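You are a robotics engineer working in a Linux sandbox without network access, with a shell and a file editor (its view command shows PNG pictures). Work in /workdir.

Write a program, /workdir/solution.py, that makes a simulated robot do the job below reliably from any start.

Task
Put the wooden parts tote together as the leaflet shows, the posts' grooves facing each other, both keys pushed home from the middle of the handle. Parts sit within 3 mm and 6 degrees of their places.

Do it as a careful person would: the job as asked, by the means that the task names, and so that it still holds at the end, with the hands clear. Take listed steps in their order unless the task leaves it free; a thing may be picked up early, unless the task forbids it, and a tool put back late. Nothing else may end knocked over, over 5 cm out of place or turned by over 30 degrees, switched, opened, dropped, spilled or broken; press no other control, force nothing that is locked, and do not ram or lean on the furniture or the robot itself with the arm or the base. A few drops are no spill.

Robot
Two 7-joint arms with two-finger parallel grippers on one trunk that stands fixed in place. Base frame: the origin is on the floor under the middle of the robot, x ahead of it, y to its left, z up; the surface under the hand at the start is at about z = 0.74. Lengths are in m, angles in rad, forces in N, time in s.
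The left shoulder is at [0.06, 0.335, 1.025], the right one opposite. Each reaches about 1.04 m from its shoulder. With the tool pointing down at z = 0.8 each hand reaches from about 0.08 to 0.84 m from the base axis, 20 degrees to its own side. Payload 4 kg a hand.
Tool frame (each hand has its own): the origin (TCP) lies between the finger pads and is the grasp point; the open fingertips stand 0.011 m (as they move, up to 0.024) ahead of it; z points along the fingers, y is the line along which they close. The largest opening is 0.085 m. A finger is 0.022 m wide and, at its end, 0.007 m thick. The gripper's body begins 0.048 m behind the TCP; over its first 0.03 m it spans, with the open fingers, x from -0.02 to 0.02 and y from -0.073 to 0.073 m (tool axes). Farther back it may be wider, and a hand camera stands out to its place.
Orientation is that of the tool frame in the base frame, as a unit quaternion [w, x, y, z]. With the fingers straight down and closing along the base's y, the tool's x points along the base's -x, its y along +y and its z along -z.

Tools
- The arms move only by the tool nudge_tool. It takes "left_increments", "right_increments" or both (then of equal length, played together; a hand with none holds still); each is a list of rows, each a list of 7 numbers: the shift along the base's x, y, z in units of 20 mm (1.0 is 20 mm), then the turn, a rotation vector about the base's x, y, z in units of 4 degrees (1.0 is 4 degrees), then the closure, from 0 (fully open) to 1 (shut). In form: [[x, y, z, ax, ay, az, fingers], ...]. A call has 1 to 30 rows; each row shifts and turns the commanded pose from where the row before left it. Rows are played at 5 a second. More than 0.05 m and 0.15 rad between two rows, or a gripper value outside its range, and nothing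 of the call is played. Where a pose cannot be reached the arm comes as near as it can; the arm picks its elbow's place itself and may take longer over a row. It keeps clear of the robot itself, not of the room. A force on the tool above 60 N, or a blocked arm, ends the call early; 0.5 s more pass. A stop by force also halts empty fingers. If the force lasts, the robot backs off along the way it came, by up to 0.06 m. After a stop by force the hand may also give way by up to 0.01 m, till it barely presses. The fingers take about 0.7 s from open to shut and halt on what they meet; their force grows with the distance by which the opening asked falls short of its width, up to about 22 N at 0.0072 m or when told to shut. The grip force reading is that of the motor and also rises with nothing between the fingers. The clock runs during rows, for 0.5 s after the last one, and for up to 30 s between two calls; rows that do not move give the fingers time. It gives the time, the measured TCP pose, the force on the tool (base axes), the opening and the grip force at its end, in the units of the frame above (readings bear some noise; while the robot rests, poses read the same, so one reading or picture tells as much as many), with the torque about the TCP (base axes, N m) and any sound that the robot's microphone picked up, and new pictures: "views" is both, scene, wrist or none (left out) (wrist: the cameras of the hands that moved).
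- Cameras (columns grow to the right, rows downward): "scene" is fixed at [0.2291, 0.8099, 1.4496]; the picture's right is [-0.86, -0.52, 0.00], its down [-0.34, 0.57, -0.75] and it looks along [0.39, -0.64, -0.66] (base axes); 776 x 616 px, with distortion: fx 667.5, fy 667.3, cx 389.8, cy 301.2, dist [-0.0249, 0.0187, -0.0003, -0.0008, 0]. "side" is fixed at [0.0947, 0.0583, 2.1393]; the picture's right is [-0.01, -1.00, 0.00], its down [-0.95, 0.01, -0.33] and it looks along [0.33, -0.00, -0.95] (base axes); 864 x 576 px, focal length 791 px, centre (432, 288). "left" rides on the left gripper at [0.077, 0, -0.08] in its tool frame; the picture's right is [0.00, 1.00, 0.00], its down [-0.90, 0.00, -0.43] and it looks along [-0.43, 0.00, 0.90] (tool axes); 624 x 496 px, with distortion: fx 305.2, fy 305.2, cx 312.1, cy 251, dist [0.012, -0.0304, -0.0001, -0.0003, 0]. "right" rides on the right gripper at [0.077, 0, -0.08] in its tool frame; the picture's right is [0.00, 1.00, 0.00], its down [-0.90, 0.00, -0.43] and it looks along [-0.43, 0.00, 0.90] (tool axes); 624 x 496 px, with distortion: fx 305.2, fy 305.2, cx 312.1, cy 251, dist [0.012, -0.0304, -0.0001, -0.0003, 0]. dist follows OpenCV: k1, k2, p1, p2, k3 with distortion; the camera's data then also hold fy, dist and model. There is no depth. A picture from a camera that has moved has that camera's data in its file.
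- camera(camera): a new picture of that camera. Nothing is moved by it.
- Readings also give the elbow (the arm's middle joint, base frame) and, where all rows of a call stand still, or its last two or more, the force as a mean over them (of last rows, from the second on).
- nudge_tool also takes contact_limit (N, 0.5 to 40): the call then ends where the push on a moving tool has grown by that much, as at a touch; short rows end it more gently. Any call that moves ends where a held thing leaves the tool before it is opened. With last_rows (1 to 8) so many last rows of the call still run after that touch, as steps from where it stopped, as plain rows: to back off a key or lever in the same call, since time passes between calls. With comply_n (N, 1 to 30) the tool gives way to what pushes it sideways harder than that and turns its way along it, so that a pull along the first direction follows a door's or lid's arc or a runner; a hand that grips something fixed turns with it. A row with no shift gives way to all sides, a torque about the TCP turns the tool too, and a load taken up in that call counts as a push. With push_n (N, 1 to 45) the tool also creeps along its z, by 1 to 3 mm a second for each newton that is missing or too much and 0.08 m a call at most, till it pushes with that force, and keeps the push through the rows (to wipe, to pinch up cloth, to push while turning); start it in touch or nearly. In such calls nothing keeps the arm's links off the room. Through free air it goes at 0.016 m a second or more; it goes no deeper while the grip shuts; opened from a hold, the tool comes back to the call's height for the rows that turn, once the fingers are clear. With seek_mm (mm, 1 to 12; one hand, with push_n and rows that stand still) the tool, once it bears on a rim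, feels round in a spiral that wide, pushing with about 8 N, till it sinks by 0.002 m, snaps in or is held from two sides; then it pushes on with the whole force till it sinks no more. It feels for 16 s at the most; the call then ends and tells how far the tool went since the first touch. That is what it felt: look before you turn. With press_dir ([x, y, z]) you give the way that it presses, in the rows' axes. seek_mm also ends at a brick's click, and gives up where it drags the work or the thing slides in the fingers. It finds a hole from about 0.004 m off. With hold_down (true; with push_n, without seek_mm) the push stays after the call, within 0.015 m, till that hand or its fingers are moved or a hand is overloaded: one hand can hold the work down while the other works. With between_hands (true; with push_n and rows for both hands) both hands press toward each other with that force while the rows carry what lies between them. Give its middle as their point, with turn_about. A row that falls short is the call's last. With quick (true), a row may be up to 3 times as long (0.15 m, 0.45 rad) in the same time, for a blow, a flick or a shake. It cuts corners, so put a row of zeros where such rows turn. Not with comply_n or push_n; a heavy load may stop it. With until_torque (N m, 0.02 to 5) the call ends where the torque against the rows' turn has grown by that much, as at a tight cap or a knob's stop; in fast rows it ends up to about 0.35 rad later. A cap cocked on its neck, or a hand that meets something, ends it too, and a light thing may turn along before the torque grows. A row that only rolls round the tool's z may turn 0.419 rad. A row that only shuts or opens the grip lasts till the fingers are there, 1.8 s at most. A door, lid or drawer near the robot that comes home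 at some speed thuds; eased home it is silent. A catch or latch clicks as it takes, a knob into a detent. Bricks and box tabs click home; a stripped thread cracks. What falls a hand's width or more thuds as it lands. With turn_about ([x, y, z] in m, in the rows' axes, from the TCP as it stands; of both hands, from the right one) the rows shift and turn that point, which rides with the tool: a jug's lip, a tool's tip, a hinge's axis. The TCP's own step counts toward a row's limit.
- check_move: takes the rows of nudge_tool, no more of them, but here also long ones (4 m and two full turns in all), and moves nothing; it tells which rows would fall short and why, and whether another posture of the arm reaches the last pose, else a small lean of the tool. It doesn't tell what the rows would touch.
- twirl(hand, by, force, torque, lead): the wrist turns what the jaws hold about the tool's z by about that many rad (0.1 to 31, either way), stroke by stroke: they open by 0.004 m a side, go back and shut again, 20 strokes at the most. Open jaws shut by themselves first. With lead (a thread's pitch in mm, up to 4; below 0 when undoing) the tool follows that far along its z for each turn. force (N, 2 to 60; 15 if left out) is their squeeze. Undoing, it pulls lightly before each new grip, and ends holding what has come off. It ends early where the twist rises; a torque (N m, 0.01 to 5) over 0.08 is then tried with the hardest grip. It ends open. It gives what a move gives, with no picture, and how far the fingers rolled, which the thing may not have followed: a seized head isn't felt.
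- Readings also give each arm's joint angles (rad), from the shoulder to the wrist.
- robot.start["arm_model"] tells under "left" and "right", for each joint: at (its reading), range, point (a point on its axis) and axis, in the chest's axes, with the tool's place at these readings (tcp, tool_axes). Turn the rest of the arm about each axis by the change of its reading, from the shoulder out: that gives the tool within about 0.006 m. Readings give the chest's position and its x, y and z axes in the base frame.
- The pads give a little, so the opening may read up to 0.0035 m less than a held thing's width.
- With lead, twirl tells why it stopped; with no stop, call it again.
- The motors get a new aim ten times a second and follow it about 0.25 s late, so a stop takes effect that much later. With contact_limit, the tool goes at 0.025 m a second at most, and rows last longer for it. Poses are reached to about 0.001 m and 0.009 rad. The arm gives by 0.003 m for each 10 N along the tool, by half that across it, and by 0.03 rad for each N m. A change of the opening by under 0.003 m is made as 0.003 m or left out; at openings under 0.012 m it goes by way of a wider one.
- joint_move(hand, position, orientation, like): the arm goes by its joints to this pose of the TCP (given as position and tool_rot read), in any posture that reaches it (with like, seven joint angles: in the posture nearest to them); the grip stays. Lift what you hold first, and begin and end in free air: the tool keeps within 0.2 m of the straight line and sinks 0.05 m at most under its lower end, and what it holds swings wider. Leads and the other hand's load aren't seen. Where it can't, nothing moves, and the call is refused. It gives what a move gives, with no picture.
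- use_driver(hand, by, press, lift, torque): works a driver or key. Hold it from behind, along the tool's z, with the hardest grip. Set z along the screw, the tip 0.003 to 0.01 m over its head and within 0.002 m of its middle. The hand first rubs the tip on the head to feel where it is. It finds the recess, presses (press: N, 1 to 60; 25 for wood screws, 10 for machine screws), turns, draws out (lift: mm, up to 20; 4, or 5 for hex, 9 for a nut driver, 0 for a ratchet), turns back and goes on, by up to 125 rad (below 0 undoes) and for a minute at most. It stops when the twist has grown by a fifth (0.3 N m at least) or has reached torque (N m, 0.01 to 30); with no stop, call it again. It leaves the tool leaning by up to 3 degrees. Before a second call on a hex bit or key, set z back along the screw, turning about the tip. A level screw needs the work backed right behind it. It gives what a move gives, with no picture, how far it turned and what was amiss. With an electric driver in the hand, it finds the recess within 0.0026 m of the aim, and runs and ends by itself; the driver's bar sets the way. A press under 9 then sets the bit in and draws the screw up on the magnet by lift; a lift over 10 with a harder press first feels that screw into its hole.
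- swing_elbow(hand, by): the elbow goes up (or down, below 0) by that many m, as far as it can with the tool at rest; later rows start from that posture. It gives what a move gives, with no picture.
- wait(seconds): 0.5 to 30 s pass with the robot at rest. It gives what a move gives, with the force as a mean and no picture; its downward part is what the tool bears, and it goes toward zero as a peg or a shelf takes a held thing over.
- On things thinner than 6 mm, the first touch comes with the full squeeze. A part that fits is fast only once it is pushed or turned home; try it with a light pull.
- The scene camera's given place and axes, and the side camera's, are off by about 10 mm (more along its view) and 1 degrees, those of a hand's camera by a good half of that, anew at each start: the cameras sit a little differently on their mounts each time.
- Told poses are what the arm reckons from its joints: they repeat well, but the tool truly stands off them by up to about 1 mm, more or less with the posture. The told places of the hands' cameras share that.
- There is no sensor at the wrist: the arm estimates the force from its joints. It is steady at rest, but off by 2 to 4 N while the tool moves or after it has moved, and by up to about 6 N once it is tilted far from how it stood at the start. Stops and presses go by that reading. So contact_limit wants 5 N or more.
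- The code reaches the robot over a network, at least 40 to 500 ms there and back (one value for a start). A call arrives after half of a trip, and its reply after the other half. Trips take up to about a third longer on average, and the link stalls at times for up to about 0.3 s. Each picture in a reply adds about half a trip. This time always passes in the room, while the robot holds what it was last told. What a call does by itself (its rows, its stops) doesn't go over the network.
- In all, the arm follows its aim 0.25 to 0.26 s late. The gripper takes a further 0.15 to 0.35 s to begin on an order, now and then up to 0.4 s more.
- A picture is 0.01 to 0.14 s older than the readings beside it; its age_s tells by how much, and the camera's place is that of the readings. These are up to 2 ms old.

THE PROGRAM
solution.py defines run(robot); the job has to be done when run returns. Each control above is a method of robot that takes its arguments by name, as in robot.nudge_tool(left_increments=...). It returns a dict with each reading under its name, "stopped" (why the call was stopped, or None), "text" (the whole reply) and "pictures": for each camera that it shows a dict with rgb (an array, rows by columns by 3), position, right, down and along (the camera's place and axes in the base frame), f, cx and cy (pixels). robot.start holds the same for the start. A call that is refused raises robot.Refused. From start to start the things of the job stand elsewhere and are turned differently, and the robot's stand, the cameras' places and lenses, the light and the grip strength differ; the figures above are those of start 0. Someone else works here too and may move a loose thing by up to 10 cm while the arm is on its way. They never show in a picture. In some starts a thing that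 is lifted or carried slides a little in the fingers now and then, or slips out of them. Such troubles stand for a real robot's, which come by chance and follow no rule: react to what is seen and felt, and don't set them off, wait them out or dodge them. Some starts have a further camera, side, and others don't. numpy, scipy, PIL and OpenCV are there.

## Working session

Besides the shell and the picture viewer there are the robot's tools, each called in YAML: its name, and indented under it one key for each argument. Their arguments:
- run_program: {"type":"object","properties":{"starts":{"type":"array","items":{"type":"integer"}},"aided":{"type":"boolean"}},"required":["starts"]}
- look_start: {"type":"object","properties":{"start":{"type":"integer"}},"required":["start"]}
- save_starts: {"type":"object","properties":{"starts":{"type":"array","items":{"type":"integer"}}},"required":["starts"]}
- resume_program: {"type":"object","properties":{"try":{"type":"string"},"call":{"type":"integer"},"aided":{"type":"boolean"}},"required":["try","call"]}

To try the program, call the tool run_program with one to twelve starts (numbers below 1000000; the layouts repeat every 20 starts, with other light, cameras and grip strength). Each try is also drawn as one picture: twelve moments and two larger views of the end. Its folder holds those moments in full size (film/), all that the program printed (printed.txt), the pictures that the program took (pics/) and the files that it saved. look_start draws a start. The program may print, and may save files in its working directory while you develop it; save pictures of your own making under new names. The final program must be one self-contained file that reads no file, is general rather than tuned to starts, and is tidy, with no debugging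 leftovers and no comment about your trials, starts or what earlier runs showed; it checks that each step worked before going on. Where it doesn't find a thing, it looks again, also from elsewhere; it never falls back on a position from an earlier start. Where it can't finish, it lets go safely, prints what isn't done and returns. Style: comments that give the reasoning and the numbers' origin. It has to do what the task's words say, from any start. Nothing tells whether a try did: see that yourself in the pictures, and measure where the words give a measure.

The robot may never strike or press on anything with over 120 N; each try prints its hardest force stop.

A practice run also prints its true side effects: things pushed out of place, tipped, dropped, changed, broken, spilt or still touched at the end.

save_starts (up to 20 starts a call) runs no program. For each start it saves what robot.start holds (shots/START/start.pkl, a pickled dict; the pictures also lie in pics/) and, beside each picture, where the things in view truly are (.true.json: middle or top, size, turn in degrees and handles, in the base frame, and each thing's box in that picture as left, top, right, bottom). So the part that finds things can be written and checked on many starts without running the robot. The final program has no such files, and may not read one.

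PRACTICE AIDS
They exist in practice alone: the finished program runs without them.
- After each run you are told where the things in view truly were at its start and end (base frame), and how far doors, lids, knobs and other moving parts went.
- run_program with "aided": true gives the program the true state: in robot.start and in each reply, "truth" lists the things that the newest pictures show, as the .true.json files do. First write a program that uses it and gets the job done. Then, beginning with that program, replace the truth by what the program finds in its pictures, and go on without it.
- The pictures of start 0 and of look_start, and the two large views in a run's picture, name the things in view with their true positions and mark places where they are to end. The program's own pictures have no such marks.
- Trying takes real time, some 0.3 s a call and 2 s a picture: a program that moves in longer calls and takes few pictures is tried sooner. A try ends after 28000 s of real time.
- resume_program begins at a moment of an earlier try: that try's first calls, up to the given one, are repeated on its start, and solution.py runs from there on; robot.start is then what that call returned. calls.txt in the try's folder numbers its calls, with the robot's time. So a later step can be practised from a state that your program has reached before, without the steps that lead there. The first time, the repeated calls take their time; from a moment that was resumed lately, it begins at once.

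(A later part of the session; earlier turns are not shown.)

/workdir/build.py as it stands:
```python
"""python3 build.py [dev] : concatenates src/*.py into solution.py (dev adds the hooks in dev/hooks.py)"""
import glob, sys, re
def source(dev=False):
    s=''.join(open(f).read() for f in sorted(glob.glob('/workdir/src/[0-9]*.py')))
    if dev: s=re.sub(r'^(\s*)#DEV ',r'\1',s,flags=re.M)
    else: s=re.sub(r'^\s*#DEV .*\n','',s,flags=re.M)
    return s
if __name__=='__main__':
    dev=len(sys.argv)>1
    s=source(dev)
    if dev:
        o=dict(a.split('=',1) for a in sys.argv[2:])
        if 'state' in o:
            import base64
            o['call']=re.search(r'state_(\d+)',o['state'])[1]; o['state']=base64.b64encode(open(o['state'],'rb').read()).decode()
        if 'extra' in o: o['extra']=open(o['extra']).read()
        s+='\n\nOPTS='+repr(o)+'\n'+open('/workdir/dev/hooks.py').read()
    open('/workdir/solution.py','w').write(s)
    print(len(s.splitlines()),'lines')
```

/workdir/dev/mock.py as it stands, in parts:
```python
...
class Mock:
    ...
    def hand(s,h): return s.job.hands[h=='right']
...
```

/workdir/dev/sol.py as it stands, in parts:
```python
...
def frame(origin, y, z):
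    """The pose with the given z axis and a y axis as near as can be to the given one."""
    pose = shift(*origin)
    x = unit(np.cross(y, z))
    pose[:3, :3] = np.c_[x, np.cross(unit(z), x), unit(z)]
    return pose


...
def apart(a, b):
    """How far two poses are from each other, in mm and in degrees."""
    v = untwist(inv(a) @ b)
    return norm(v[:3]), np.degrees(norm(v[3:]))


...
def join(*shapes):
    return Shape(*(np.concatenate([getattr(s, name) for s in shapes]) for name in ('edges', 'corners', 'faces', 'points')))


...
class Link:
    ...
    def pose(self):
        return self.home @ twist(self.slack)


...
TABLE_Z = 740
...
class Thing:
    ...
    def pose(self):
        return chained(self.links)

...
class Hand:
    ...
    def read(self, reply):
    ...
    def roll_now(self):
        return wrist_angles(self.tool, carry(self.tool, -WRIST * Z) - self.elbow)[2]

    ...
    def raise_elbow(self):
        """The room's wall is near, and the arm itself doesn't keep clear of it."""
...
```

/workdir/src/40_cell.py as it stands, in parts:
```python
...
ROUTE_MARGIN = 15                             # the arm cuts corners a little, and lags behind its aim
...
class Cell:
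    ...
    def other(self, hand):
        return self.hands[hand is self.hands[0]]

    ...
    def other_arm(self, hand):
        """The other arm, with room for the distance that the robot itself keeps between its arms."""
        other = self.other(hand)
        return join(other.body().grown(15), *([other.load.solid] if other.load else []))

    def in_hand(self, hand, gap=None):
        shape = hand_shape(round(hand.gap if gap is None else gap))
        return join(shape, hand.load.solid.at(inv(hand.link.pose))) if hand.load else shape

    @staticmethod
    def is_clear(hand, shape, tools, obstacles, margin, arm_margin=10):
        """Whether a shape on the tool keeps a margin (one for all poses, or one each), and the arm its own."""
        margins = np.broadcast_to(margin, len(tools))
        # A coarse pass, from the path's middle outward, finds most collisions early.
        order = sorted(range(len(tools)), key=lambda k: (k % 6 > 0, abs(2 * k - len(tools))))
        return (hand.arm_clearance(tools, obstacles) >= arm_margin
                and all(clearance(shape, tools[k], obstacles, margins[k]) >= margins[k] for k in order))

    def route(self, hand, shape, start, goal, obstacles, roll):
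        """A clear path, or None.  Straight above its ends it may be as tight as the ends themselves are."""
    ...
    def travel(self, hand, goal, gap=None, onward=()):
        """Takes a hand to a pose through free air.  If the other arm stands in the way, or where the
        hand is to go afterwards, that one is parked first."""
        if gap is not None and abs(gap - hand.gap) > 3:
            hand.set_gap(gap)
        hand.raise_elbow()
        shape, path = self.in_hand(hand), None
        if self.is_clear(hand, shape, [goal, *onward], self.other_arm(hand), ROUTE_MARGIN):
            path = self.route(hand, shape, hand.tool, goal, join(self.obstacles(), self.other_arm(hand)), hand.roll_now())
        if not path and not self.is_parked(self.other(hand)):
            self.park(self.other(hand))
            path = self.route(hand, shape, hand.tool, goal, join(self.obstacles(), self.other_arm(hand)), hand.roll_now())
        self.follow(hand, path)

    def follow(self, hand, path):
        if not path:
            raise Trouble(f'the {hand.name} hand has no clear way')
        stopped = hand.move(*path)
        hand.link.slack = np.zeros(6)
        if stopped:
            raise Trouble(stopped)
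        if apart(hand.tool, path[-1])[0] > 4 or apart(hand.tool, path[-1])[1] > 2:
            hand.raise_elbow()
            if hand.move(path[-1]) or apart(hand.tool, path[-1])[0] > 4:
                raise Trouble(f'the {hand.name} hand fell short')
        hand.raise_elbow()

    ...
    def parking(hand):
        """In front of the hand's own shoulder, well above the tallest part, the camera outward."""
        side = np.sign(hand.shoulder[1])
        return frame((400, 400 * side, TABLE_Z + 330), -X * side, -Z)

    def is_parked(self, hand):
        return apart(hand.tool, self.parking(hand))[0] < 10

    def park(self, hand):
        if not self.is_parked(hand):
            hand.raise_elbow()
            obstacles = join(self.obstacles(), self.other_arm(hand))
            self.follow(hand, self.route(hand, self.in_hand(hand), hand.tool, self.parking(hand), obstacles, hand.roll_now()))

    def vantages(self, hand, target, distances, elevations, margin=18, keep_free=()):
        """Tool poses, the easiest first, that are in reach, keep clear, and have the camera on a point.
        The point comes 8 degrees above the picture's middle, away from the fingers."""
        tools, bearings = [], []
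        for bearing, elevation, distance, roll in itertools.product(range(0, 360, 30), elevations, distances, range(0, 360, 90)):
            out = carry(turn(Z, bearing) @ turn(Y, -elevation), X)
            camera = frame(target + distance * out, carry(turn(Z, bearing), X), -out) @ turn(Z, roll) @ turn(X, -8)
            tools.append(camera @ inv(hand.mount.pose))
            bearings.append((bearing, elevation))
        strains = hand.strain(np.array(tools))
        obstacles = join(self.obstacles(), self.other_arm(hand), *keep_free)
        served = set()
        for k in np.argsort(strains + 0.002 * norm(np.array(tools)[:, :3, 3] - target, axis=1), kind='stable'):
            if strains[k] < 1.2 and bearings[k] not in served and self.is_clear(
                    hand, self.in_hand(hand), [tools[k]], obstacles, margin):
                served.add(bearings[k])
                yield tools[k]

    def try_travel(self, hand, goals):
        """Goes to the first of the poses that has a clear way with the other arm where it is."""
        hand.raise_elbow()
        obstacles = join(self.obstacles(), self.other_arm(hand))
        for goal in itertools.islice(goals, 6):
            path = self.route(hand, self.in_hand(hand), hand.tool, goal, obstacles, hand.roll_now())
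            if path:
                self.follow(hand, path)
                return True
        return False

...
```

```bash
cd /workdir; cat src/50_job.py; cat dev/hooks.py dev/vis.py dev/starts.py dev/mock.py
```

```text
# ---------------------------------------------------------------- the job

class Seat:
    """A part's place in the tote, in the base's frame.

    The part goes in along `way` (in its own frame) by `stroke`.  It first meets the things of the
    kind `host` at its `joints`.  `play` is how loosely it sits once it is in.
    """

    def __init__(self, kind, pose, stroke, host, joints, play, way=-Z):
        self.kind, self.pose, self.stroke, self.host, self.play, self.way = kind, pose, stroke, host, play, way
        self.joints = np.array(joints, float)
        self.part = None

    def poses(self):
        """All but the posts and keys fit either way round."""
        return [self.pose] if self.kind in (POST, KEY) else [self.pose, self.pose @ turn(Z, 180)]


def ends(y):
    return [(0, j * y, 0) for j in SIGNS]


def leaflet():
    """Steps 2 to 9 of the leaflet; its first, the base, lies ready.  Within a step, the far seats come first."""
    x, y = CORNER
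    across, panel_play = turn(Z, 90), (0.5, 0.5, 0.1, 0.05, 0.4, 0.3)
    return [
        # Each post is turned so that its grooves face its two neighbours.
        [Seat(POST, shift(i * x, j * y, 4) @ turn(Z, yaw), 14, BASE, [(11, 11, 0), (-11, -11, 0)], (0.2, 0.2, 0.1, 0.3, 0.3, 0.6))
         for i, j, yaw in ((1, 1, 180), (1, -1, 90), (-1, 1, -90), (-1, -1, 0))],
        [Seat(LONG, shift(z=11.5), 6.5, BASE, ends(92), (0.3, 0.4, 0.1, 0.05, 0.6, 0.2))],
        [Seat(END, shift(0, j * y, FLOOR) @ across, 80, POST, ends(54), panel_play) for j in SIGNS],
        [Seat(SIDE, shift(i * x, 0, FLOOR), 80, POST, ends(99), panel_play) for i in SIGNS],
        [Seat(SHORT, shift(0, 51 * j, FLOOR) @ across, 79, SIDE, ends(56), (0.5, 0.5, 0.1, 0.1, 0.8, 2)) for j in (1, -1, 0)],
        [Seat(RAIL, shift(i * x, 0, 4 + POST_TOP), 13, POST, ends(y), (0.4, 0.4, 0.15, 0.05, 0.3, 0.2)) for i in SIGNS],
        [Seat(HANDLE, shift(z=156), 32, END, ends(y), (0.6, 0.8, 0.15, 0.05, 0.3, 0.2))],
        [Seat(KEY, turn(Z, yaw) @ shift(0, y - 3, 168), 25.2, END, [(3.8, 25, 4), (-3.8, 25, 4)], (0.7, 1, 0.3, 1, 1, 3), Y)
         for yaw in (0, 180)]]


# Where the fingers may take each kind: the axis along which they close, the part's width there,
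# the spot (x, y), how low the pads' lowest corner comes, and how much less that hold is liked.
HOLDS = {
    POST: [(X, 22, (0, 0), 66, 0), (Y, 22, (0, 0), 66, 0)],
    LONG: [(X, 6, (0, 0), 38, 0)],
    END: [(X, 6, (0, 0), 140, 0), (Y, 22, (0, 0), 141, 0.5)],
    SIDE: [(X, 6, (0, 0), 50, 0)],
    # The long divider crosses a short one's middle.
    SHORT: [(X, 6, (0, j * y), 41, y / 60) for y in (19, 25, 30, 35, 39) for j in SIGNS],
    RAIL: [(X, 22, (0, 0), -4, 0)],
    HANDLE: [(X, 36, (0, 0), -4, 0)],
    # The pads stay behind the head's face, which comes to lie against the tenon.
    KEY: [(X, 15.8, (0, -13), 2.5, 0)]}
TILTS = (0, 12, -12, 24, -24, 35, -35, 45, -45)
PAD_MIDDLE = 12           # the fingers touch a part around this far behind their tips
GRIP_PLAY = (1, 0.6, 1, 0.4, 1, 0.4)      # the pads fix a part's plane; within it, it is less sure
SPARE = 20                # the fingers open this much wider than a part to take it, and 12 mm to let go
HOVER = 45                # over a part or a seat, before the hand comes straight down

Grasp = namedtuple('Grasp', 'tool width cost')
Plan = namedtuple('Plan', 'hand part grasp seat pose')


def grasps(kind):
    """Tool poses in the part's frame.  A tilt about the closing axis keeps the pads flat on the part."""
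    for (axis, width, spot, lowest, cost), side, tilt in itertools.product(HOLDS[kind], SIGNS, TILTS):
        angle = np.radians(tilt)
        height = lowest + PAD_MIDDLE * np.cos(angle) + PAD_WIDTH / 2 * abs(np.sin(angle))
        tool = frame((*spot, height), side * axis, -Z) @ turn(Y, tilt) @ shift(z=PAD_MIDDLE - fingertip(width))
        yield Grasp(tool, width, cost + (tilt / 40) ** 2)


class Job(Cell):
    def __init__(self, robot):
        super().__init__(robot)
        self.steps = leaflet()

    # ---- planning

    def short_of(self, seat, pose, by):
        """Where a part is when it has `by` still to go to its seat, if all sits where it should."""
        return self.base.pose @ pose @ shift(*-by * seat.way)

    def pick_poses(self, hand, part, grasp):
        """The tool over the part, on it, and with the part just out of its rack."""
        tool = part.pose @ grasp.tool
        return hand.leaned(shift(z=HOVER) @ tool), tool, shift(z=18) @ tool

    def place_poses(self, hand, grasp, seat, pose):
        """The tool over the seat, with the part about to enter, with it home, and drawn back."""
        entry, home = (self.short_of(seat, pose, by) @ grasp.tool for by in (seat.stroke + 6, 0))
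        return hand.leaned(shift(z=22) @ entry), entry, home, hand.leaned(shift(z=HOVER + 10) @ home)

    def plans(self, parts, seat):
        """All ways to take one of the parts to the seat that the arms can reach, the easiest first."""
        options = []
        for hand, grasp in itertools.product(self.hands, grasps(seat.kind)):
            picks = [hand.strain(np.array(self.pick_poses(hand, part, grasp))).max() for part in parts]
            places = [hand.strain(np.array(self.place_poses(hand, grasp, seat, pose))).max() for pose in seat.poses()]
            for (part, pick), (pose, place) in itertools.product(zip(parts, picks), zip(seat.poses(), places)):
                if pick + place < np.inf:
                    options.append((pick + 1.5 * place + grasp.cost + norm(part.pose[:2, 3] - hand.shoulder[:2]) / 400,
                                    Plan(hand, part, grasp, seat, pose)))
        return [plan for _, plan in sorted(options, key=lambda option: option[0])]

    def is_workable(self, plan):
        """Whether the hand keeps clear all the way, and a route leads from the part to the seat."""
        hand, part, grasp, seat, pose = plan
        over, on, out = self.pick_poses(hand, part, grasp)
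        above, entry, home, away = self.place_poses(hand, grasp, seat, pose)
        others, carried = self.obstacles(part), part.kind.shape.at(inv(grasp.tool))
        shut, ajar, wide = (hand_shape(round(grasp.width + spare)) for spare in (0, 12, SPARE))
        parked = self.other(hand).body(self.parking(self.other(hand))).grown(25)
        return (clearance(hand_shape(round(grasp.width + 8)), SAME, carried, 3) >= 3
                and self.is_clear(hand, wide, [over] + line(over, on, 8), others, 1.5)
                and self.is_clear(hand, shut, line(above, entry, 8) + line(entry, home, 8), others, 2)
                and self.is_clear(hand, ajar, [home] + line(home, away, 8), others, 2)
                and self.route(hand, join(shut, carried), out, above, join(others, parked), hand.posture(out).roll))

    # ---- taking a part

    def pick(self, plan):
        hand, part, grasp = plan[:3]
        over, on, out = self.pick_poses(hand, part, grasp)
        self.travel(hand, over, grasp.width + SPARE, [on])
        before = part.pose
        views = self.look(hand)
        found, expected = fit(views, self.things)[part]
        #DEV log('  pick look', round(found), round(expected), part.own.slack[:3].round(2), np.degrees(part.own.slack[3:]).round(2), 'arm', hand.link.slack[:3].round(2))
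        if found < 0.55 * expected or apart(before, part.pose)[0] > 5:
            raise Trouble(f'the {part.kind.name} is not where it was')
        on = hand.reading_for(hand.link.pose, part.pose @ grasp.tool)
        if hand.move(*line(hand.tool, on, 6), contact_limit=10):
            hand.move(over)
            raise Trouble(f'the fingers met something on the way to the {part.kind.name}')
        hand.set_gap(0)
        # The pads give by up to 3.5 mm.
        if not -4 < hand.gap - grasp.width < 2:
            hand.set_gap(grasp.width + SPARE)
            hand.move(over)
            raise Trouble(f'the fingers missed the {part.kind.name}')
        pads = shift(z=fingertip(grasp.width) - PAD_MIDDLE)
        part.links = hand.link, Link(pads, GRIP_PLAY), Link(inv(grasp.tool @ pads))
        hand.load = part
        stopped = hand.play(line(hand.tool, shift(z=18) @ hand.tool, 4), contact_limit=20)
        if stopped:
            raise Trouble(stopped)

    # ---- setting it in

    def hosts(self, seat, pose):
        """Each joint's point at the moment of entry, and the thing that it enters."""
        points = carry(self.short_of(seat, pose, seat.stroke), seat.joints)
        built = [thing for thing in self.things if thing.kind is seat.host and (thing.seat or thing is self.base)]
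        return [(point, min(built, key=lambda thing: norm((thing.pose[:3, 3] - point)[:2]))) for point in points]

    def target(self, seat, pose, depth):
        """Where the part should be when it is `depth` deep in its joints, these being where they were last seen."""
        points, moves = [], []
        for point, host in self.hosts(seat, pose):
            ideal = chained(host.links[:-1]) @ host.own.home if host.seat else host.pose
            points.append(point)
            moves.append(carry(host.pose @ inv(ideal), point) - point)
        span = points[0] - points[1]
        yaw = angle_about(Z, span, span + moves[0] - moves[1])
        return shift(*np.mean(moves, 0)) @ turn(Z, yaw, np.mean(points, 0)) @ self.short_of(seat, pose, seat.stroke - depth)

    def miss(self, plan, depth):
        """How far each joint of the part is from where it should be at a depth, in the seat's axes."""
        _, part, _, seat, pose = plan
        return carry(inv(self.target(seat, pose, depth)) @ part.pose, seat.joints) - seat.joints

    def watch(self, plan):
        """Brings the free hand's camera to where it tells the most about the joints, beside the carrying hand's."""
        hand, part, grasp, seat, pose = plan
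        watcher = self.other(hand)
        if watcher.gap < WIDEST - 3:
            watcher.set_gap(WIDEST)
        hosts = self.hosts(seat, pose)
        trial = Link(SAME, ARM_PLAY)
        columns, firmness = unknowns([trial] + [link for thing in self.things for link in thing.links])
        errors = np.concatenate([leverage(part.links, np.tile(point, (3, 1)), np.eye(3), columns)
                                 - leverage(host.links, np.tile(point, (3, 1)), np.eye(3), columns) for point, host in hosts])

        def knowledge(view):
            marks = Marks(view, self.things)
            slopes = marks.slopes(columns) * marks.weight[:, None] / MARK_ERROR
            return slopes.T @ slopes

        def doubt(tool):
            trial.home = tool
            hands = join(hand.shape, hand_shape(85).at(tool)).grown(2)
            known = own + knowledge(View(watcher.picture, hands, trial, watcher.mount))
            return np.sqrt(np.trace(errors @ np.linalg.solve(known, errors.T)) / len(errors))

        own = np.diag(firmness) + knowledge(View(hand.picture, hand.shape.grown(2), hand.link, hand.mount))
        stroke = [self.other_arm(watcher).at(shift(*(tool - hand.tool)[:3, 3]))
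                  for tool in self.place_poses(hand, grasp, seat, pose)]
        middle = np.mean([point for point, _ in hosts], 0)
        goals = list(self.vantages(watcher, middle, (190, 240, 300, 360), (20, 35, 50), keep_free=stroke))
        goals.sort(key=lambda tool: doubt(tool) * (1 + 0.15 * watcher.strain(tool)))
        #DEV log('  watch', len(goals), 'doubt', [round(float(doubt(g)), 2) for g in goals[:1] + goals[-1:]], goals and (carry(goals[0], CAMERA[:3, 3]) - middle).round())
        return [hand, watcher] if self.try_travel(watcher, goals) else [hand]

    def observe(self, part, eyes):
        """Looks at a held part and at the tote.  The part may have slid or turned between the pads."""
        views = self.look(*eyes)
        slides = np.array([(x, 0, z, 0, np.radians(tilt), 0) for x in range(-8, 9) for z in range(-8, 17)
                           for tilt in np.arange(-8, 8.1, 0.8)])
        slide, gain = vote(views, self.things, part, slides)
        if gain > 8:
            part.own.set(part.own.pose @ twist(slide), GRIP_PLAY)
        found, expected = fit(views, self.things)[part]
        #DEV log('  observe', round(found), round(expected), 'slide', slide[[0, 2]], np.degrees(slide[4]).round(1), round(gain), 'grip', part.own.slack[:3].round(2), np.degrees(part.own.slack[3:]).round(2), 'base', self.base.own.slack[:2].round(2))
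        if found < 0.5 * expected:
            raise Trouble(f'the {part.kind.name} is not in the fingers as it was')
        part.own.home = part.own.home @ twist(part.own.slack * (1, 0, 1, 0, 1, 0))
        part.own.slack = part.own.slack * (0, 1, 0, 1, 0, 1)

    def bring(self, plan, depth, offset=SAME):
        hand, part, _, seat, pose = plan
        return hand.reading_for(part.pose, self.target(seat, pose, depth) @ offset)

    def poise(self, plan, offset):
        """Stands the part 1 mm before its joints.  The joints of the arm stick, and don't follow a small
        correction, so each try is a fresh approach from 2 mm off."""
        hand, part, _, seat, pose = plan
        for k in range(5):
            tool = self.bring(plan, -1.2, offset)
            back = carry(turn(Z, 137 * k), (1.5, 0, 0)) - 2 * part.pose[:3, :3] @ seat.way
            hand.move(shift(*back) @ tool, tool)
            miss = carry(inv(self.target(seat, pose, -1.2) @ offset) @ part.pose, seat.joints) - seat.joints
            sideways = abs(miss * (1 - abs(seat.way))).max()
            #DEV log('   poise', miss.round(2).tolist(), level=2)
            if sideways < 0.2 + 0.04 * k:
                break

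    def enter(self, plan, eyes):
        """Gets the part 4 mm into its joints.  Where it lands on a rim instead, it is lifted, seen anew and tried again."""
        hand, part, _, seat, pose = plan
        for attempt in range(8):
            hand.move(self.bring(plan, -3))
            self.observe(part, eyes)
            #DEV log('  miss', self.miss(plan, -3).round(2).tolist())
            self.poise(plan, SAME)
            stopped = hand.move(*line(hand.aim, self.bring(plan, 4), 1), contact_limit=6)
            #DEV log('  pressed', self.miss(plan, 4).round(2).tolist(), hand.force, stopped)
            self.observe(part, eyes)
            short = -self.miss(plan, 4) @ seat.way
            #DEV log('  seen', self.miss(plan, 4).round(2).tolist())
            if short.max() < 2:
                return
        raise Trouble(f'the {part.kind.name} would not enter')

    def place(self, plan):
        hand, part, grasp, seat, pose = plan
        above, entry, home, away = self.place_poses(hand, grasp, seat, pose)
        self.travel(hand, above, onward=[entry, home, away])
        hand.move(entry)
        eyes = self.watch(plan)
        self.observe(part, eyes)
        self.enter(plan, eyes)
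        stopped = hand.move(*line(hand.aim, self.bring(plan, seat.stroke + 3), 3), contact_limit=8)
        #DEV log('  home', self.miss(plan, seat.stroke).round(2).tolist(), hand.force, stopped)
        now = part.pose
        hand.load = None
        hand.set_gap(grasp.width + 12)
        part.links = (*self.base.links, Link(pose, seat.play))
        part.seat, seat.part = seat, part
        hand.move(away)
        found, expected = fit(self.look(*eyes), self.things)[part]
        #DEV log('  seated', round(found), round(expected), part.own.slack[:3].round(2), np.degrees(part.own.slack[3:]).round(2))

    def fill(self, seat):
        parts = [part for part in self.parts if part.kind is seat.kind and not part.seat]
        plan = next(filter(self.is_workable, self.plans(parts, seat)), None)
        if not plan:
            raise Trouble(f'no hand can take a {seat.kind.name} to its place')
        #DEV log('PLAN', seat.kind.name, seat.pose[:2, 3].round(), plan.hand.name, 'from', plan.part.own.home[:2, 3], 'tool z', plan.grasp.tool[:3, 2].round(2), 'at', plan.grasp.tool[:3, 3].round())
        self.pick(plan)
        self.place(plan)

    def build(self):
        if not self.kit.home[2, 3]:
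            self.survey()
        for step in self.steps[:-1]:
            for seat in step:
                if not seat.part:
                    #DEV checkpoint(self)
                    self.fill(seat)


def run(robot):
    job = Job(robot)
    try:
        job.build()
    except Trouble as trouble:
        print('Not done:', trouble)
# ---- development hooks (never in the final file)
import pickle as _pk, io as _io, time as _time, traceback as _tb, base64 as _b64, zlib as _zl
_LOG = open('log.txt', 'w'); _FITS = open('fits.pkl', 'wb'); _N = [0, 0.0, None]
np.set_printoptions(suppress=True, linewidth=200, legacy='1.25')
def log(*a, level=1):
    print(f'{_N[0]:4d} {_N[1]:6.1f}', *a, file=_LOG, flush=True)
class _P(_pk.Pickler):
    def persistent_id(self, o):
        if isinstance(o, _Robot): return ('robot',)
        if isinstance(o, dict) and 'rgb' in o and 'serial' in o: return ('pic', o['serial'], {k: v for k, v in o.items() if k != 'rgb'}, o['rgb'].shape)
        if isinstance(o, np.ndarray) and o.ndim >= 2 and o.shape[0] > 400 and o.shape[1] > 400: return ('none',)
        if id(o) in _IDS: return ('g', _IDS[id(o)])
_IDS = {id(v): k for k, v in globals().items() if k[0] != '_' and (isinstance(v, (Kind, Shape)) or isinstance(v, type) and v.__module__ == Link.__module__)}
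def _dump(o):
    f = _io.BytesIO(); _P(f).dump(o); return _zl.compress(f.getvalue(), 1)
def record_fit(views, things, reaches, only):
    _pk.dump((_N[0], _dump((views, things, reaches, only))), _FITS); _FITS.flush()
def checkpoint(job):
    open(f'state_{_N[0]}.pkl', 'wb').write(_dump(job))
class _Robot:
    def __init__(s, r):
        s.r = r; s.Refused = r.Refused; s.start = r.start
        for c, p in s.start.get('pictures', {}).items(): p['serial'] = f'000_{c}'
    def __getattr__(s, name):
        def f(**k):
            _N[0] += 1
            r = getattr(s.r, name)(**k); _N[1] = r.get('time_s', _N[1]); _N[2] = r
            for c, p in r.get('pictures', {}).items(): p['serial'] = f'{_N[0]:03d}_{c}'
            if r.get('sound') or 'sound' in r.get('text', '') or 'heard' in r.get('text', ''): log('SOUND', [l for l in r['text'].splitlines() if 'sound' in l or 'heard' in l])
            if r.get('stopped') and 'contact_limit' not in k: log('TEXT', r['text'][:400])
            return r
        return f
class _U(_pk.Unpickler):
    def persistent_load(self, p):
        if p[0] == 'robot': return self.robot
        if p[0] == 'pic': return dict(p[2], rgb=np.zeros(p[3], np.uint8))
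        if p[0] == 'g': return globals()[p[1]]
_Job = Job
def Job(robot):
    if 'state' not in OPTS: return _Job(robot)
    u = _U(_io.BytesIO(_zl.decompress(_b64.b64decode(OPTS['state'])))); u.robot = robot
    _N[0] = int(OPTS['call']); job = u.load()
    return job
_IDS[id(_Job)] = '_Job'
_run = run
def run(robot):
    t = _time.time()
    try:
        if 'extra' in OPTS: exec(OPTS['extra'], globals())
        _run(_Robot(robot))
    except Exception:
        log(_tb.format_exc()); print(_tb.format_exc()[-800:])
    log('END real', round(_time.time() - t), 'cpu', round(_time.process_time()))
"""dev helpers: overlay of marks on a view"""
import numpy as np, cv2
from PIL import Image
def overlay(S, view, things, scale=2, crop=None, hands=False):
    m=S['Marks'](view,things); blockers=view.hands
    im=cv2.resize(np.clip(view.rgb,0,255).astype(np.uint8),None,fx=scale,fy=scale,interpolation=cv2.INTER_CUBIC)
    if len(m.owner):
        f=m.found(); px=m.pixels
        for (u,v),w,ok in zip((px+.5)*scale-.5,m.weight,f):
            if w==0: continue
            c=(255,255,0) if w<.2 else ((0,255,0) if ok>.5 else (255,0,0))
            im[int(round(v)),int(round(u))]=c
            if scale>=2 and w>=.2: im[int(round(v))+1,int(round(u))]=c; im[int(round(v)),int(round(u))+1]=c
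    if hands:
        for cs in S['carry'](np.linalg.inv(view.pose),blockers.corners):
            if cs[:,2].min()>5:
                h=cv2.convexHull(((view.project(cs)+.5)*scale).astype(np.int32)); cv2.polylines(im,[h],True,(255,0,255),1)
    if crop: x0,y0,x1,y1=[int(c*scale) for c in crop]; im=im[y0:y1,x0:x1]
    return im
def sheet(ims,out='/workdir/v/a.png',cols=2):
    h=max(i.shape[0] for i in ims); w=max(i.shape[1] for i in ims)
    W=np.zeros((h*((len(ims)+cols-1)//cols),w*cols,3),np.uint8)
    for k,i in enumerate(ims): W[(k//cols)*h:(k//cols)*h+i.shape[0],(k%cols)*w:(k%cols)*w+i.shape[1]]=i
    Image.fromarray(W).save(out)
def load():
    import sys; sys.path.insert(0,'/workdir'); import build
    S={'record_fit':lambda *a:None,'log':lambda *a,**k:print(*a),'checkpoint':lambda *a:None,'__name__':'sol'}
    open('/workdir/dev/sol.py','w').write(build.source(True))
    exec(compile(build.source(True),'/workdir/dev/sol.py','exec'),S); return S
import pickle,json,numpy as np
def load(i):
    s=pickle.load(open(f'/workdir/shots/{i}/start.pkl','rb'))
    things=[]
    for c in s['pictures']:
        for t in json.load(open(f'/workdir/shots/{i}/pics/000_{c}.true.json'))['things']:
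            if not any(t['centre']==u['centre'] for u in things): things.append(t)
    posts=[t for t in things if t['name']=='grooved post']; p0=max(posts,key=lambda t:t['centre'][1])
    kit=np.array(p0['centre'][:2])*1000+[130,190]
    return s,kit,[t for t in things if t['name']=='handle key']
"""kinematic-only mock: checks the planner on all layouts"""
import vis,starts,sys,time,numpy as np
from scipy.spatial.transform import Rotation
S=vis.load(); globals().update({k:v for k,v in S.items() if k[:2]!='__'})
LEVEL=int(sys.argv[1])
S['log']=lambda *a,level=1: print(*a) if (level<=LEVEL or (LEVEL==0 and a[0]=='PLAN')) else None
class Mock:
    class Refused(Exception): pass
    def __init__(s,start): s.start=start; s.r={k:v for k,v in start.items()}; s.rows=0; s.calls=0; s.pics=0
    def upd(s,h,T):
        s.r[h+'_position']=T[:3,3]/1000; x,y,z,w=Rotation.from_matrix(T[:3,:3]).as_quat(); s.r[h+'_tool_rot']=[w,x,y,z]
        s.r[h+'_elbow']=s.hand(h).posture(T).elbow/1000
    def hand(s,h): return s.job.hands[h=='right']
    def nudge_tool(s,**k):
        s.calls+=1
        for h in('left','right'):
            if h+'_increments' in k:
                T=s.hand(h).tool.copy()
                for r in k[h+'_increments']:
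                    assert np.linalg.norm(r[:3])<=2.5 and np.linalg.norm(r[3:6])*4<=8.59
                    T[:3,3]+=np.array(r[:3])*20; T[:3,:3]=Rotation.from_rotvec(np.array(r[3:6])*4,degrees=True).as_matrix()@T[:3,:3]; s.rows+=1
                s.upd(h,T); s.r[h+'_finger_gap']=(1-r[6])*.0852 if r[6]<1 else s.width/1000
        return s.r
    def swing_elbow(s,hand,by): s.upd(hand,s.hand(hand).tool); return s.r
    def camera(s,camera): s.pics+=1; return s.start
S['fit']=lambda views,things,*a,**k:{t:Support(10,10) for t in things}
S['vote']=lambda *a:(np.zeros(6),0)
Cell.calibrate=lambda self,views:print('views',len(views)) if len(views)<8 else None
def rg(self,views,*posts):
    if not posts:
        for p,y in zip(self.parts,(-90,0,-90,180)): p.own.home=p.own.home@turn(Z,y)
Cell.read_grooves=rg
pick0=Job.pick
def pick(self,plan): self.robot.width=plan.grasp.width; pick0(self,plan)
Job.pick=pick
for i in map(int,sys.argv[2:]):
    s,k,keys=starts.load(i); m=Mock(s); job=m.job=Job(m); job.rough_board=lambda:shift(*k,754); t=time.time()
    try: job.build(); res='ok'
    except Trouble as e:
        import traceback,pickle; res='FAIL '+str(e)+' '+' '.join(f.name for f in traceback.extract_tb(e.__traceback__))
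        for h in job.hands: print(h.name,(h.tool[:3,3]-job.kit.pose[:3,3]).round(),h.tool[:3,2].round(2),h.tool[:3,0].round(2),[np.round(x) for x in h.posture(h.tool)[2:]],clearance(job.in_hand(h),h.tool,job.other_arm(h),50).round(),clearance(job.in_hand(h),h.tool,job.obstacles(),50).round(),h.arm_clearance([h.tool],job.other_arm(h)).round())
    print('start',i,k,res,'calls',m.calls,'rows',m.rows,'pics',m.pics,'cpu',round(time.time()-t),flush=True)
```

```bash
cd /workdir; python3 - <<'E'
import re
p='src/40_cell.py'; s=open(p).read()
old=s[s.index("    @staticmethod\n    def parking(hand):"):s.index("    def is_parked")]
new='''    def parking(self, hand):
        """Short of the board's end on the hand's own side, well above the tallest part, the camera outward."""
        side = np.sign(hand.shoulder[1])
        return frame((380, self.kit.pose[1, 3] + 420 * side, TABLE_Z + 330), -X * side, -Z)

'''
s=s.replace(old,new)
old=s[s.index("        shape, path = self.in_hand(hand), None"):s.index("    def follow")]
new='''        shape, path = self.in_hand(hand), None
        if self.is_clear(hand, shape, [goal, *onward], self.other_arm(hand), ROUTE_MARGIN):
            path = self.way_to(hand, goal)
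        if not path:
            self.park(self.other(hand))
            path = self.way_to(hand, goal)
        self.follow(hand, path)

    def way_to(self, hand, goal):
        obstacles = join(self.obstacles(), self.other_arm(hand))
        return self.route(hand, self.in_hand(hand), hand.tool, goal, obstacles, hand.roll_now())

'''
s=s.replace(old,new)
old=s[s.index("    def is_parked"):s.index("    def vantages")]
new='''    def park(self, hand):
        if apart(hand.tool, self.parking(hand))[0] > 10:
            hand.raise_elbow()
            self.follow(hand, self.way_to(hand, self.parking(hand)))

'''
s=s.replace(old,new)
old=s[s.index("        hand.raise_elbow()\n        obstacles = join(self.obstacles(), self.other_arm(hand))\n        for goal in itertools.islice"):s.index("            if path:\n                self.follow(hand, path)\n                return True")]
new='''        hand.raise_elbow()
        for goal in itertools.islice(goals, 6):
            path = self.way_to(hand, goal)
'''
s=s.replace(old,new)
open(p,'w').write(s)
E
cd dev; (python3 mock.py -1 0 4 8 > /tmp/m1.txt 2>&1 &  python3 mock.py -1 2 12 13 > /tmp/m2.txt 2>&1; wait); cat /tmp/m1.txt /tmp/m2.txt; cd ..; python3 build.py dev
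```

```text
start 0 [615. 120.] ok calls 249 rows 2320 pics 143 cpu 33
start 4 [465. -30.] ok calls 246 rows 2259 pics 143 cpu 35
start 8 [665.  20.] ok calls 248 rows 2317 pics 143 cpu 33
start 2 [565. -30.] ok calls 250 rows 2344 pics 143 cpu 33
start 12 [565.  70.] ok calls 240 rows 2138 pics 143 cpu 31
start 13 [465.  20.] ok calls 250 rows 2424 pics 143 cpu 35
1450 lines
```

run_program:
  starts: [1,2]

```text
start 1: the program ran to its end; ended at 543 s after 290 calls; force stops 0; side effects: tote end1 is still touched; picture: runs/007_start1/film.png
truly, at the start (base frame, m): grooved post middle [0.485, -0.17, 0.807], turned -90.0 degrees; grooved post middle [0.485, -0.23, 0.807], turned 0.0 degrees; grooved post middle [0.485, -0.29, 0.807], turned -90.0 degrees; grooved post middle [0.485, -0.35, 0.807], turned -180.0 degrees; long divider middle [0.715, 0.305, 0.787], turned -90.0 degrees; tall end panel middle [0.715, -0.185, 0.839], turned -90.0 degrees; side panel middle [0.66, 0.305, 0.793], turned -90.0 degrees; top rail middle [0.535, 0.305, 0.766], turned -90.0 degrees; handle key middle [0.54, -0.251, 0.762], turned -70.0 degrees; tall end panel middle [0.715, -0.325, 0.839], turned -90.0 degrees; side panel middle [0.605, 0.305, 0.793], turned -90.0 degrees; top rail middle [0.475, 0.305, 0.766], turned -90.0 degrees; handle key middle [0.586, -0.355, 0.762], turned 0.0 degrees; short divider middle [0.65, -0.185, 0.784], turned -90.0 degrees; short divider middle [0.65, -0.325, 0.784], turned -90.0 degrees; short divider middle [0.585, -0.185, 0.784], turned -90.0 degrees
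truly, at the end (base frame, m): grooved post middle [0.555, -0.085, 0.811], turned 0.0 degrees; grooved post middle [0.555, 0.126, 0.811], turned -90.0 degrees; grooved post middle [0.675, 0.125, 0.811], turned -179.0 degrees; grooved post middle [0.676, -0.085, 0.811], turned 0.0 degrees; long divider middle [0.615, 0.021, 0.799], turned -90.0 degrees; tall end panel middle [0.615, 0.126, 0.857], turned 180.0 degrees; side panel middle [0.66, 0.305, 0.793], turned -90.0 degrees; top rail middle [0.535, 0.305, 0.766], turned -90.0 degrees; handle key middle [0.54, -0.251, 0.762], turned -70.0 degrees; tall end panel middle [0.615, -0.084, 0.937], turned 179.0 degrees; side panel middle [0.605, 0.305, 0.793], turned -90.0 degrees; top rail middle [0.475, 0.305, 0.766], turned -90.0 degrees; handle key middle [0.586, -0.355, 0.762], turned 0.0 degrees; short divider middle [0.65, -0.185, 0.784], turned -90.0 degrees; short divider middle [0.65, -0.325, 0.784], turned -90.0 degrees; short divider middle [0.585, -0.185, 0.784], turned -90.0 degrees
Not done: the end panel would not enter

start 2: the program ran to its end; ended at 584 s after 347 calls; force stops 0; side effects: tote side0 is still touched; picture: runs/007_start2/film.png
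truly, at the start (base frame, m): grooved post middle [0.435, -0.22, 0.807], turned -90.0 degrees; grooved post middle [0.435, -0.28, 0.807], turned 0.0 degrees; grooved post middle [0.435, -0.34, 0.807], turned -90.0 degrees; grooved post middle [0.435, -0.4, 0.807], turned -180.0 degrees; long divider middle [0.665, 0.255, 0.787], turned -90.0 degrees; tall end panel middle [0.665, -0.235, 0.839], turned -90.0 degrees; side panel middle [0.61, 0.255, 0.793], turned -90.0 degrees; top rail middle [0.485, 0.255, 0.766], turned -90.0 degrees; handle key middle [0.517, -0.332, 0.762], turned 137.0 degrees; tall end panel middle [0.665, -0.375, 0.839], turned -90.0 degrees; side panel middle [0.555, 0.255, 0.793], turned -90.0 degrees; top rail middle [0.425, 0.255, 0.766], turned -90.0 degrees; handle key middle [0.485, -0.469, 0.748], turned 42.0 degrees; short divider middle [0.6, -0.235, 0.784], turned -90.0 degrees; short divider middle [0.6, -0.375, 0.784], turned -90.0 degrees; short divider middle [0.535, -0.235, 0.784], turned -90.0 degrees
truly, at the end (base frame, m): grooved post middle [0.505, -0.134, 0.811], turned 1.0 degrees; grooved post middle [0.625, -0.134, 0.811], turned 90.0 degrees; grooved post middle [0.625, 0.076, 0.812], turned 180.0 degrees; grooved post middle [0.505, 0.077, 0.812], turned 0.0 degrees; long divider middle [0.565, -0.03, 0.799], turned 90.0 degrees; tall end panel middle [0.566, -0.134, 0.857], turned -180.0 degrees; side panel middle [0.505, -0.029, 0.888], turned 90.0 degrees; top rail middle [0.485, 0.255, 0.766], turned -90.0 degrees; handle key middle [0.517, -0.332, 0.762], turned 137.0 degrees; tall end panel middle [0.565, 0.077, 0.857], turned 0.0 degrees; side panel middle [0.625, -0.029, 0.811], turned 90.0 degrees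; top rail middle [0.425, 0.255, 0.766], turned -90.0 degrees; handle key middle [0.485, -0.469, 0.748], turned 42.0 degrees; short divider middle [0.6, -0.235, 0.784], turned -90.0 degrees; short divider middle [0.6, -0.375, 0.784], turned -90.0 degrees; short divider middle [0.535, -0.235, 0.784], turned -90.0 degrees
Not done: the side panel would not enter
```

```bash
cd /workdir; for r in 007_start1 007_start2; do grep -E "grooves|kit|PLAN|END" runs/$r/log.txt | cut -c1-200; done; grep -v "play\|poise" runs/007_start2/log.txt | sed -n 20,110p | cut -c1-220
```

```text
  23   68.0 kit [614.74   20.093 753.573  -0.001  -0.      0.001] ('left', array([-3.33,  2.72,  6.56]), array([-0.27, -0.68,  0.33])) ('right', array([-0.66, -0.37, -7.7 ]), array([ 0.32, -0.11,  0.0
  23   68.0 grooves [ 85.  32. 128. 188.] -90
  23   68.0 grooves [131.  94.  48.  84.] 0
  23   68.0 grooves [54. 45. 59. 77.] -90
  23   68.0 grooves [19. 32. -3. 35.] -90
  23   68.0 PLAN post [ 60. 105.] right from [-130. -310.] tool z [-0.41  0.   -0.91] at [ 5.  0. 92.]
  53  131.8 PLAN post [  60. -105.] right from [-130. -370.] tool z [ 0.  0. -1.] at [ 0.  0. 90.]
  81  183.0 PLAN post [-60. 105.] right from [-130. -250.] tool z [ 0.    0.21 -0.98] at [ 0. -2. 92.]
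 105  234.7 PLAN post [ -60. -105.] right from [-130. -190.] tool z [ 0.  0. -1.] at [ 0.  0. 90.]
 133  286.5 PLAN long divider [0. 0.] left from [100. 285.] tool z [ 0.  0. -1.] at [ 0.  0. 62.]
 164  348.7 PLAN end panel [  0. 105.] right from [ 100. -205.] tool z [ 0.    0.41 -0.91] at [  0.  -5. 167.]
 194  410.8 PLAN end panel [   0. -105.] right from [ 100. -345.] tool z [ 0.  0. -1.] at [  0.   0. 164.]
 290  541.7 END real 700 cpu 31
  23   62.1 kit [564.763 -30.509 754.157  -0.     -0.     -0.001] ('left', array([ 3.64,  0.09, -4.67]), array([-0.05,  0.06, -0.92])) ('right', array([-0.83, -3.16, -7.18]), array([ 0.16, -0.08, -0.1
  23   62.1 grooves [ 15. -33.  10.  73.] -90
  23   62.1 grooves [48. 27. 19. 38.] 0
  23   62.1 grooves [27. -6. 22. 46.] -90
  23   62.1 grooves [-31.  14.  10. -16.] 90
  23   62.1 PLAN post [ 60. 105.] right from [-130. -310.] tool z [-0.21  0.   -0.98] at [ 2.  0. 92.]
  52  115.3 PLAN post [  60. -105.] right from [-130. -250.] tool z [ 0.  0. -1.] at [ 0.  0. 90.]
  79  154.5 PLAN post [-60. 105.] right from [-130. -370.] tool z [ 0.  0. -1.] at [ 0.  0. 90.]
 109  210.1 PLAN post [ -60. -105.] right from [-130. -190.] tool z [ 0.  0. -1.] at [ 0.  0. 90.]
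 134  254.6 PLAN long divider [0. 0.] left from [100. 285.] tool z [ 0.  0. -1.] at [ 0.  0. 62.]
 163  312.0 PLAN end panel [  0. 105.] right from [ 100. -345.] tool z [ 0.   -0.21 -0.98] at [  0.   3. 166.]
 193  369.1 PLAN end panel [   0. -105.] right from [ 100. -205.] tool z [ 0.  0. -1.] at [  0.   0. 164.]
 220  414.8 PLAN side panel [60.  0.] left from [-10. 285.] tool z [ 0.    0.21 -0.98] at [ 0. -3. 76.]
 251  470.3 PLAN side panel [-60.   0.] left from [ 45. 285.] tool z [ 0.  0. -1.] at [ 0.  0. 74.]
 347  583.7 END real 764 cpu 36
  23   62.1 grooves [48. 27. 19. 38.] 0
  23   62.1 grooves [27. -6. 22. 46.] -90
  23   62.1 grooves [-31.  14.  10. -16.] 90
  23   62.1 PLAN post [ 60. 105.] right from [-130. -310.] tool z [-0.21  0.   -0.98] at [ 2.  0. 92.]
  26   75.9   pick look 26 36 [-0.06  0.35 -0.01] [ 0.01 -0.   -0.02] arm [ 0.13 -0.19  0.35]
  31   89.5   watch 8 doubt [0.18, 0.23] [-124.  207.  170.]
  34   99.9    raised elbow left 22 swivel 11
  36   99.9   observe 91 109 slide [0. 1.] 0.8 9 grip [-0.    0.09 -0.4 ] [-0.18 -0.75 -0.1 ] base [0.23 0.05]
  39  101.6   observe 93 110 slide [-1.  1.] 0.8 1 grip [-0.36  0.1   0.43] [-0.02  0.29 -0.01] base [0.31 0.07]
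  39  101.6   miss [[-0.58, -0.1, -0.62], [-0.59, -0.08, -0.37]]
  45  110.4   pressed [[-0.02, 0.65, -0.29], [-0.04, 0.68, -0.35]] [-0.7 -0.3  2.4] None
  47  110.4   observe 84 94 slide [0. 0.] 0.0 0 grip [ 0.05  0.21 -0.15] [ 0.29 -0.27  0.07] base [0.26 0.07]
  47  110.4   seen [[0.13, 0.3, 0.03], [0.1, 0.33, 0.03]]
  48  112.9   home [[-0.16, -0.0, -0.89], [-0.18, 0.03, -0.85]] [-1.9 -1.1  4.3] None
  52  115.3   seated 109 115 [-0.06  0.09 -0.05] [-0.18  0.04 -0.17]
  52  115.3 PLAN post [  60. -105.] right from [-130. -250.] tool z [ 0.  0. -1.] at [ 0.  0. 90.]
  55  121.6   pick look 28 39 [ 0.18 -0.17 -0.02] [ 0.01 -0.22  0.05] arm [-0.05  0.12  0.06]
  60  133.4   watch 10 doubt [0.15, 0.26] [-221.   -4.   81.]
  63  138.6   observe 127 142 slide [ 1. -1.] -0.0 31 grip [-0.71  0.02  0.43] [-0.37 -0.08 -0.06] base [ 0.02 -0.04]
  66  140.2   observe 122 137 slide [-1.  1.] 0.8 4 grip [-0.24  0.04  0.34] [-0.39  0.03  0.03] base [ 0.08 -0.05]
  66  140.2   miss [[0.57, 0.27, 0.11], [0.54, 0.29, 0.09]]
  72  149.1   pressed [[-0.03, 0.19, -0.02], [-0.01, 0.17, 0.01]] [-0.9  0.3  0.6] None
  74  149.1   observe 111 119 slide [0. 0.] 0.0 0 grip [-0.    0.09  0.05] [-0.36  0.13  0.02] base [0.12 0.  ]
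  74  149.1   seen [[0.29, 0.03, -0.09], [0.27, 0.04, -0.07]]
  75  151.6   home [[0.31, -0.39, 0.01], [0.3, -0.38, 0.03]] [-1.6  0.3  5.5] None
  79  154.5   seated 139 143 [ 0.12 -0.07 -0.05] [-0.04  0.22  0.  ]
  79  154.5 PLAN post [-60. 105.] right from [-130. -370.] tool z [ 0.  0. -1.] at [ 0.  0. 90.]
  82  160.8   pick look 27 36 [-0.01 -0.16 -0.02] [-0.02 -0.09  0.01] arm [-0.03  0.05  0.13]
  90  187.3   watch 10 doubt [0.17, 0.26] [ -4. 221.  81.]
  93  194.7   observe 86 103 slide [0. 0.] 0.8 7 grip [-0.59  0.07  0.25] [-0.08  1.19  0.05] base [0.1  0.13]
  96  196.4   observe 80 100 slide [-2.  2.] 0.8 0 grip [-1.53  0.12  1.66] [-0.01  0.85 -0.02] base [0.1  0.13]
  96  196.4   miss [[-0.3, -0.81, -1.8], [-0.31, -0.8, -1.5]]
 102  205.2   pressed [[-0.33, 0.36, -0.55], [-0.34, 0.37, -0.51]] [-0.5 -1.1  0.4] None
 104  205.2   observe 69 82 slide [ 1. -1.] -0.8 3 grip [-0.43  0.16  0.16] [ 0.1  -1.08  0.06] base [0.06 0.13]
 104  205.2   seen [[1.37, -0.07, -0.63], [1.33, -0.03, -0.91]]
 105  207.7   home [[0.99, 0.22, -2.17], [0.95, 0.26, -2.26]] [-1.5 -1.8  2.3] None
 109  210.1   seated 88 94 [ 0.07  0.13 -0.08] [-0.2   0.04 -0.09]
 109  210.1 PLAN post [ -60. -105.] right from [-130. -190.] tool z [ 0.  0. -1.] at [ 0.  0. 90.]
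 112  215.9   pick look 52 62 [ 0.08 -0.47 -0.01] [-0.01 -0.1  -0.07] arm [-0.25 -0.42  0.35]
 117  227.0   watch 10 doubt [0.15, 0.26] [-211.  118.  170.]
 122  243.6   observe 109 135 slide [0. 0.] 0.0 0 grip [-0.05  0.12 -0.15] [-0.11 -0.01  0.18] base [ 0.16 -0.15]
 125  245.3   observe 120 148 slide [0. 0.] 0.8 0 grip [-0.07  0.48  0.48] [0.29 0.19 0.25] base [ 0.14 -0.06]
 125  245.3   miss [[0.22, 0.38, -0.22], [0.27, 0.33, -0.25]]
 127  249.2   pressed [[-0.19, 0.18, -0.88], [-0.14, 0.13, -0.8]] [-1.7 -1.6  1.2] None
 129  249.2   observe 95 119 slide [0. 0.] 0.0 0 grip [-0.26  0.48  0.08] [0.23 0.18 0.22] base [ 0.15 -0.1 ]
 129  249.2   seen [[0.13, 0.31, -0.47], [0.18, 0.26, -0.52]]
 130  251.7   home [[0.36, 0.44, -0.3], [0.41, 0.38, -0.29]] [-2.4 -0.8  5.3] None
 134  254.6   seated 109 121 [ 0.1  -0.03 -0.08] [-0.18  0.09 -0.53]
 134  254.6 PLAN long divider [0. 0.] left from [100. 285.] tool z [ 0.  0. -1.] at [ 0.  0. 62.]
 139  273.9   pick look 139 140 [-0.01  0.01  0.04] [ 0.02 -0.13 -0.05] arm [-0.23  0.52 -0.1 ]
 147  295.4   watch 8 doubt [0.21, 0.53] [-238.    1.  172.]
 150  300.6   observe 125 151 slide [2. 0.] -0.0 25 grip [-1.01 -0.12 -0.69] [-0.01 -0.04  0.12] base [ 0.24 -0.14]
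 153  302.3   observe 131 154 slide [0. 0.] 0.0 0 grip [ 0.1  -0.11 -0.31] [ 0.06 -0.05  0.11] base [ 0.23 -0.12]
 153  302.3   miss [[0.29, 1.11, 0.48], [0.21, 1.12, 0.02]]
 156  307.4   pressed [[0.02, 0.18, -0.88], [0.2, 0.18, -0.04]] [ 1.3  0.6 -1.8] None
 158  307.4   observe 107 134 slide [0. 0.] 0.0 0 grip [-0.05 -0.13 -0.03] [0.15 0.07 0.09] base [ 0.24 -0.19]
 158  307.4   seen [[0.2, -0.03, -0.46], [0.2, -0.03, 0.21]]
 159  309.4   home [[-0.4, 0.44, 1.3], [-0.4, 0.44, 1.46]] [-0.6  1.7  3.5] None
 163  312.0   seated 127 174 [0.05 0.09 0.2 ] [ 0.01  1.   -0.01]
 163  312.0 PLAN end panel [  0. 105.] right from [ 100. -345.] tool z [ 0.   -0.21 -0.98] at [  0.   3. 166.]
 167  324.3   pick look 48 53 [0.01 0.01 0.01] [-0.   -0.12  0.04] arm [-0.17  0.33  0.21]
 174  344.8   watch 13 doubt [0.18, 0.41] [  4. 120. 142.]
 177  349.4   observe 125 143 slide [-2.  2.] 0.8 34 grip [ 1.02  0.08 -0.6 ] [-0.16 -0.63 -0.06] base [0.16 0.15]
 180  351.0   observe 124 146 slide [-2. -1.] 0.8 6 grip [ 0.21  0.07 -0.16] [-0.14 -0.07  0.05] base [0.2  0.14]
 180  351.0   miss [[0.85, 0.95, 0.46], [0.53, 0.95, -0.03]]
 186  359.8   pressed [[-0.53, -0.65, -0.36], [-0.94, -0.65, -0.19]] [-2.  -0.2  1. ] None
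 188  359.8   observe 116 139 slide [0. 0.] 0.0 0 grip [-0.08  0.13  0.18] [-0.16  0.03 -0.14] base [0.17 0.18]
 188  359.8   seen [[-0.2, -0.67, -0.52], [-0.47, -0.67, -0.29]]
 189  366.6   home [[0.05, -0.76, -0.72], [-0.21, -0.76, -0.49]] [-0.5  0.4  3.9] None
 193  369.1   seated 92 107 [-0.07 -0.4  -0.09] [-0.01  0.07 -0.05]
 193  369.1 PLAN end panel [   0. -105.] right from [ 100. -205.] tool z [ 0.  0. -1.] at [  0.   0. 164.]
 196  376.5    raised elbow right 15 swivel 14
 197  376.5   pick look 57 59 [-0.11  0.26  0.  ] [-0.01  0.02  0.1 ] arm [ 0.43 -0.31  0.09]
 202  388.5   watch 14 doubt [0.22, 0.42] [107. 193.  81.]
 206  397.5   observe 139 158 slide [-1.  0.] -0.0 21 grip [ 0.79  0.08 -0.15] [-0.13 -0.06 -0.27] base [0.31 0.12]
 209  399.1   observe 138 163 slide [0. 0.] 0.0 0 grip [-0.04  0.13 -0.22] [-0.12  0.02 -0.3 ] base [0.33 0.08]
 209  399.1   miss [[0.74, -0.21, -0.13], [0.31, -0.21, -0.13]]
 213  405.5   pressed [[-0.09, -0.01, 0.37], [0.35, -0.01, 0.37]] [-1.2 -0.3  0.7] None
 215  405.5   observe 135 158 slide [0. 0.] 0.0 0 grip [0.09 0.12 0.15] [-0.12 -0.02 -0.26] base [0.37 0.06]
 215  405.5   seen [[-0.36, 0.11, 0.46], [0.07, 0.11, 0.54]]
 216  412.3   home [[-0.38, 0.4, -0.24], [0.05, 0.4, -0.16]] [-0.5  0.8  3.6] None
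 220  414.8   seated 121 135 [-0.23  0.28 -0.12] [ 0.   -0.13  0.35]
 220  414.8 PLAN side panel [60.  0.] left from [-10. 285.] tool z [ 0.    0.21 -0.98] at [ 0. -3. 76.]
 223  423.5    raised elbow left 22 swivel 12
 224  423.5   pick look 211 230 [ 0.24 -0.26  0.02] [ 0.01  0.01 -0.1 ] arm [-0.15  0.58  0.11]
 232  445.3   watch 13 doubt [0.25, 0.8] [-238.    1.  172.]
 235  450.5   observe 219 236 slide [1. 0.] -0.0 8 grip [-1.37 -0.31 -0.23] [-0.02  0.11  0.35] base [0.26 0.15]
 238  452.1   observe 215 232 slide [1. 0.] -0.0 1 grip [-0.07 -0.3   0.11] [0.   0.18 0.34] base [0.25 0.19]
 238  452.1   miss [[-0.63, 0.61, 0.1], [-0.22, 0.61, -1.13]]
 244  461.0   pressed [[0.47, 0.71, -0.0], [-0.79, 0.72, -1.23]] [ 0.   0.1 -0.1] None
 246  461.0   observe 208 227 slide [0. 0.] 0.0 0 grip [ 0.03 -0.29 -0.25] [ 0.01 -0.11  0.32] base [0.23 0.14]
```

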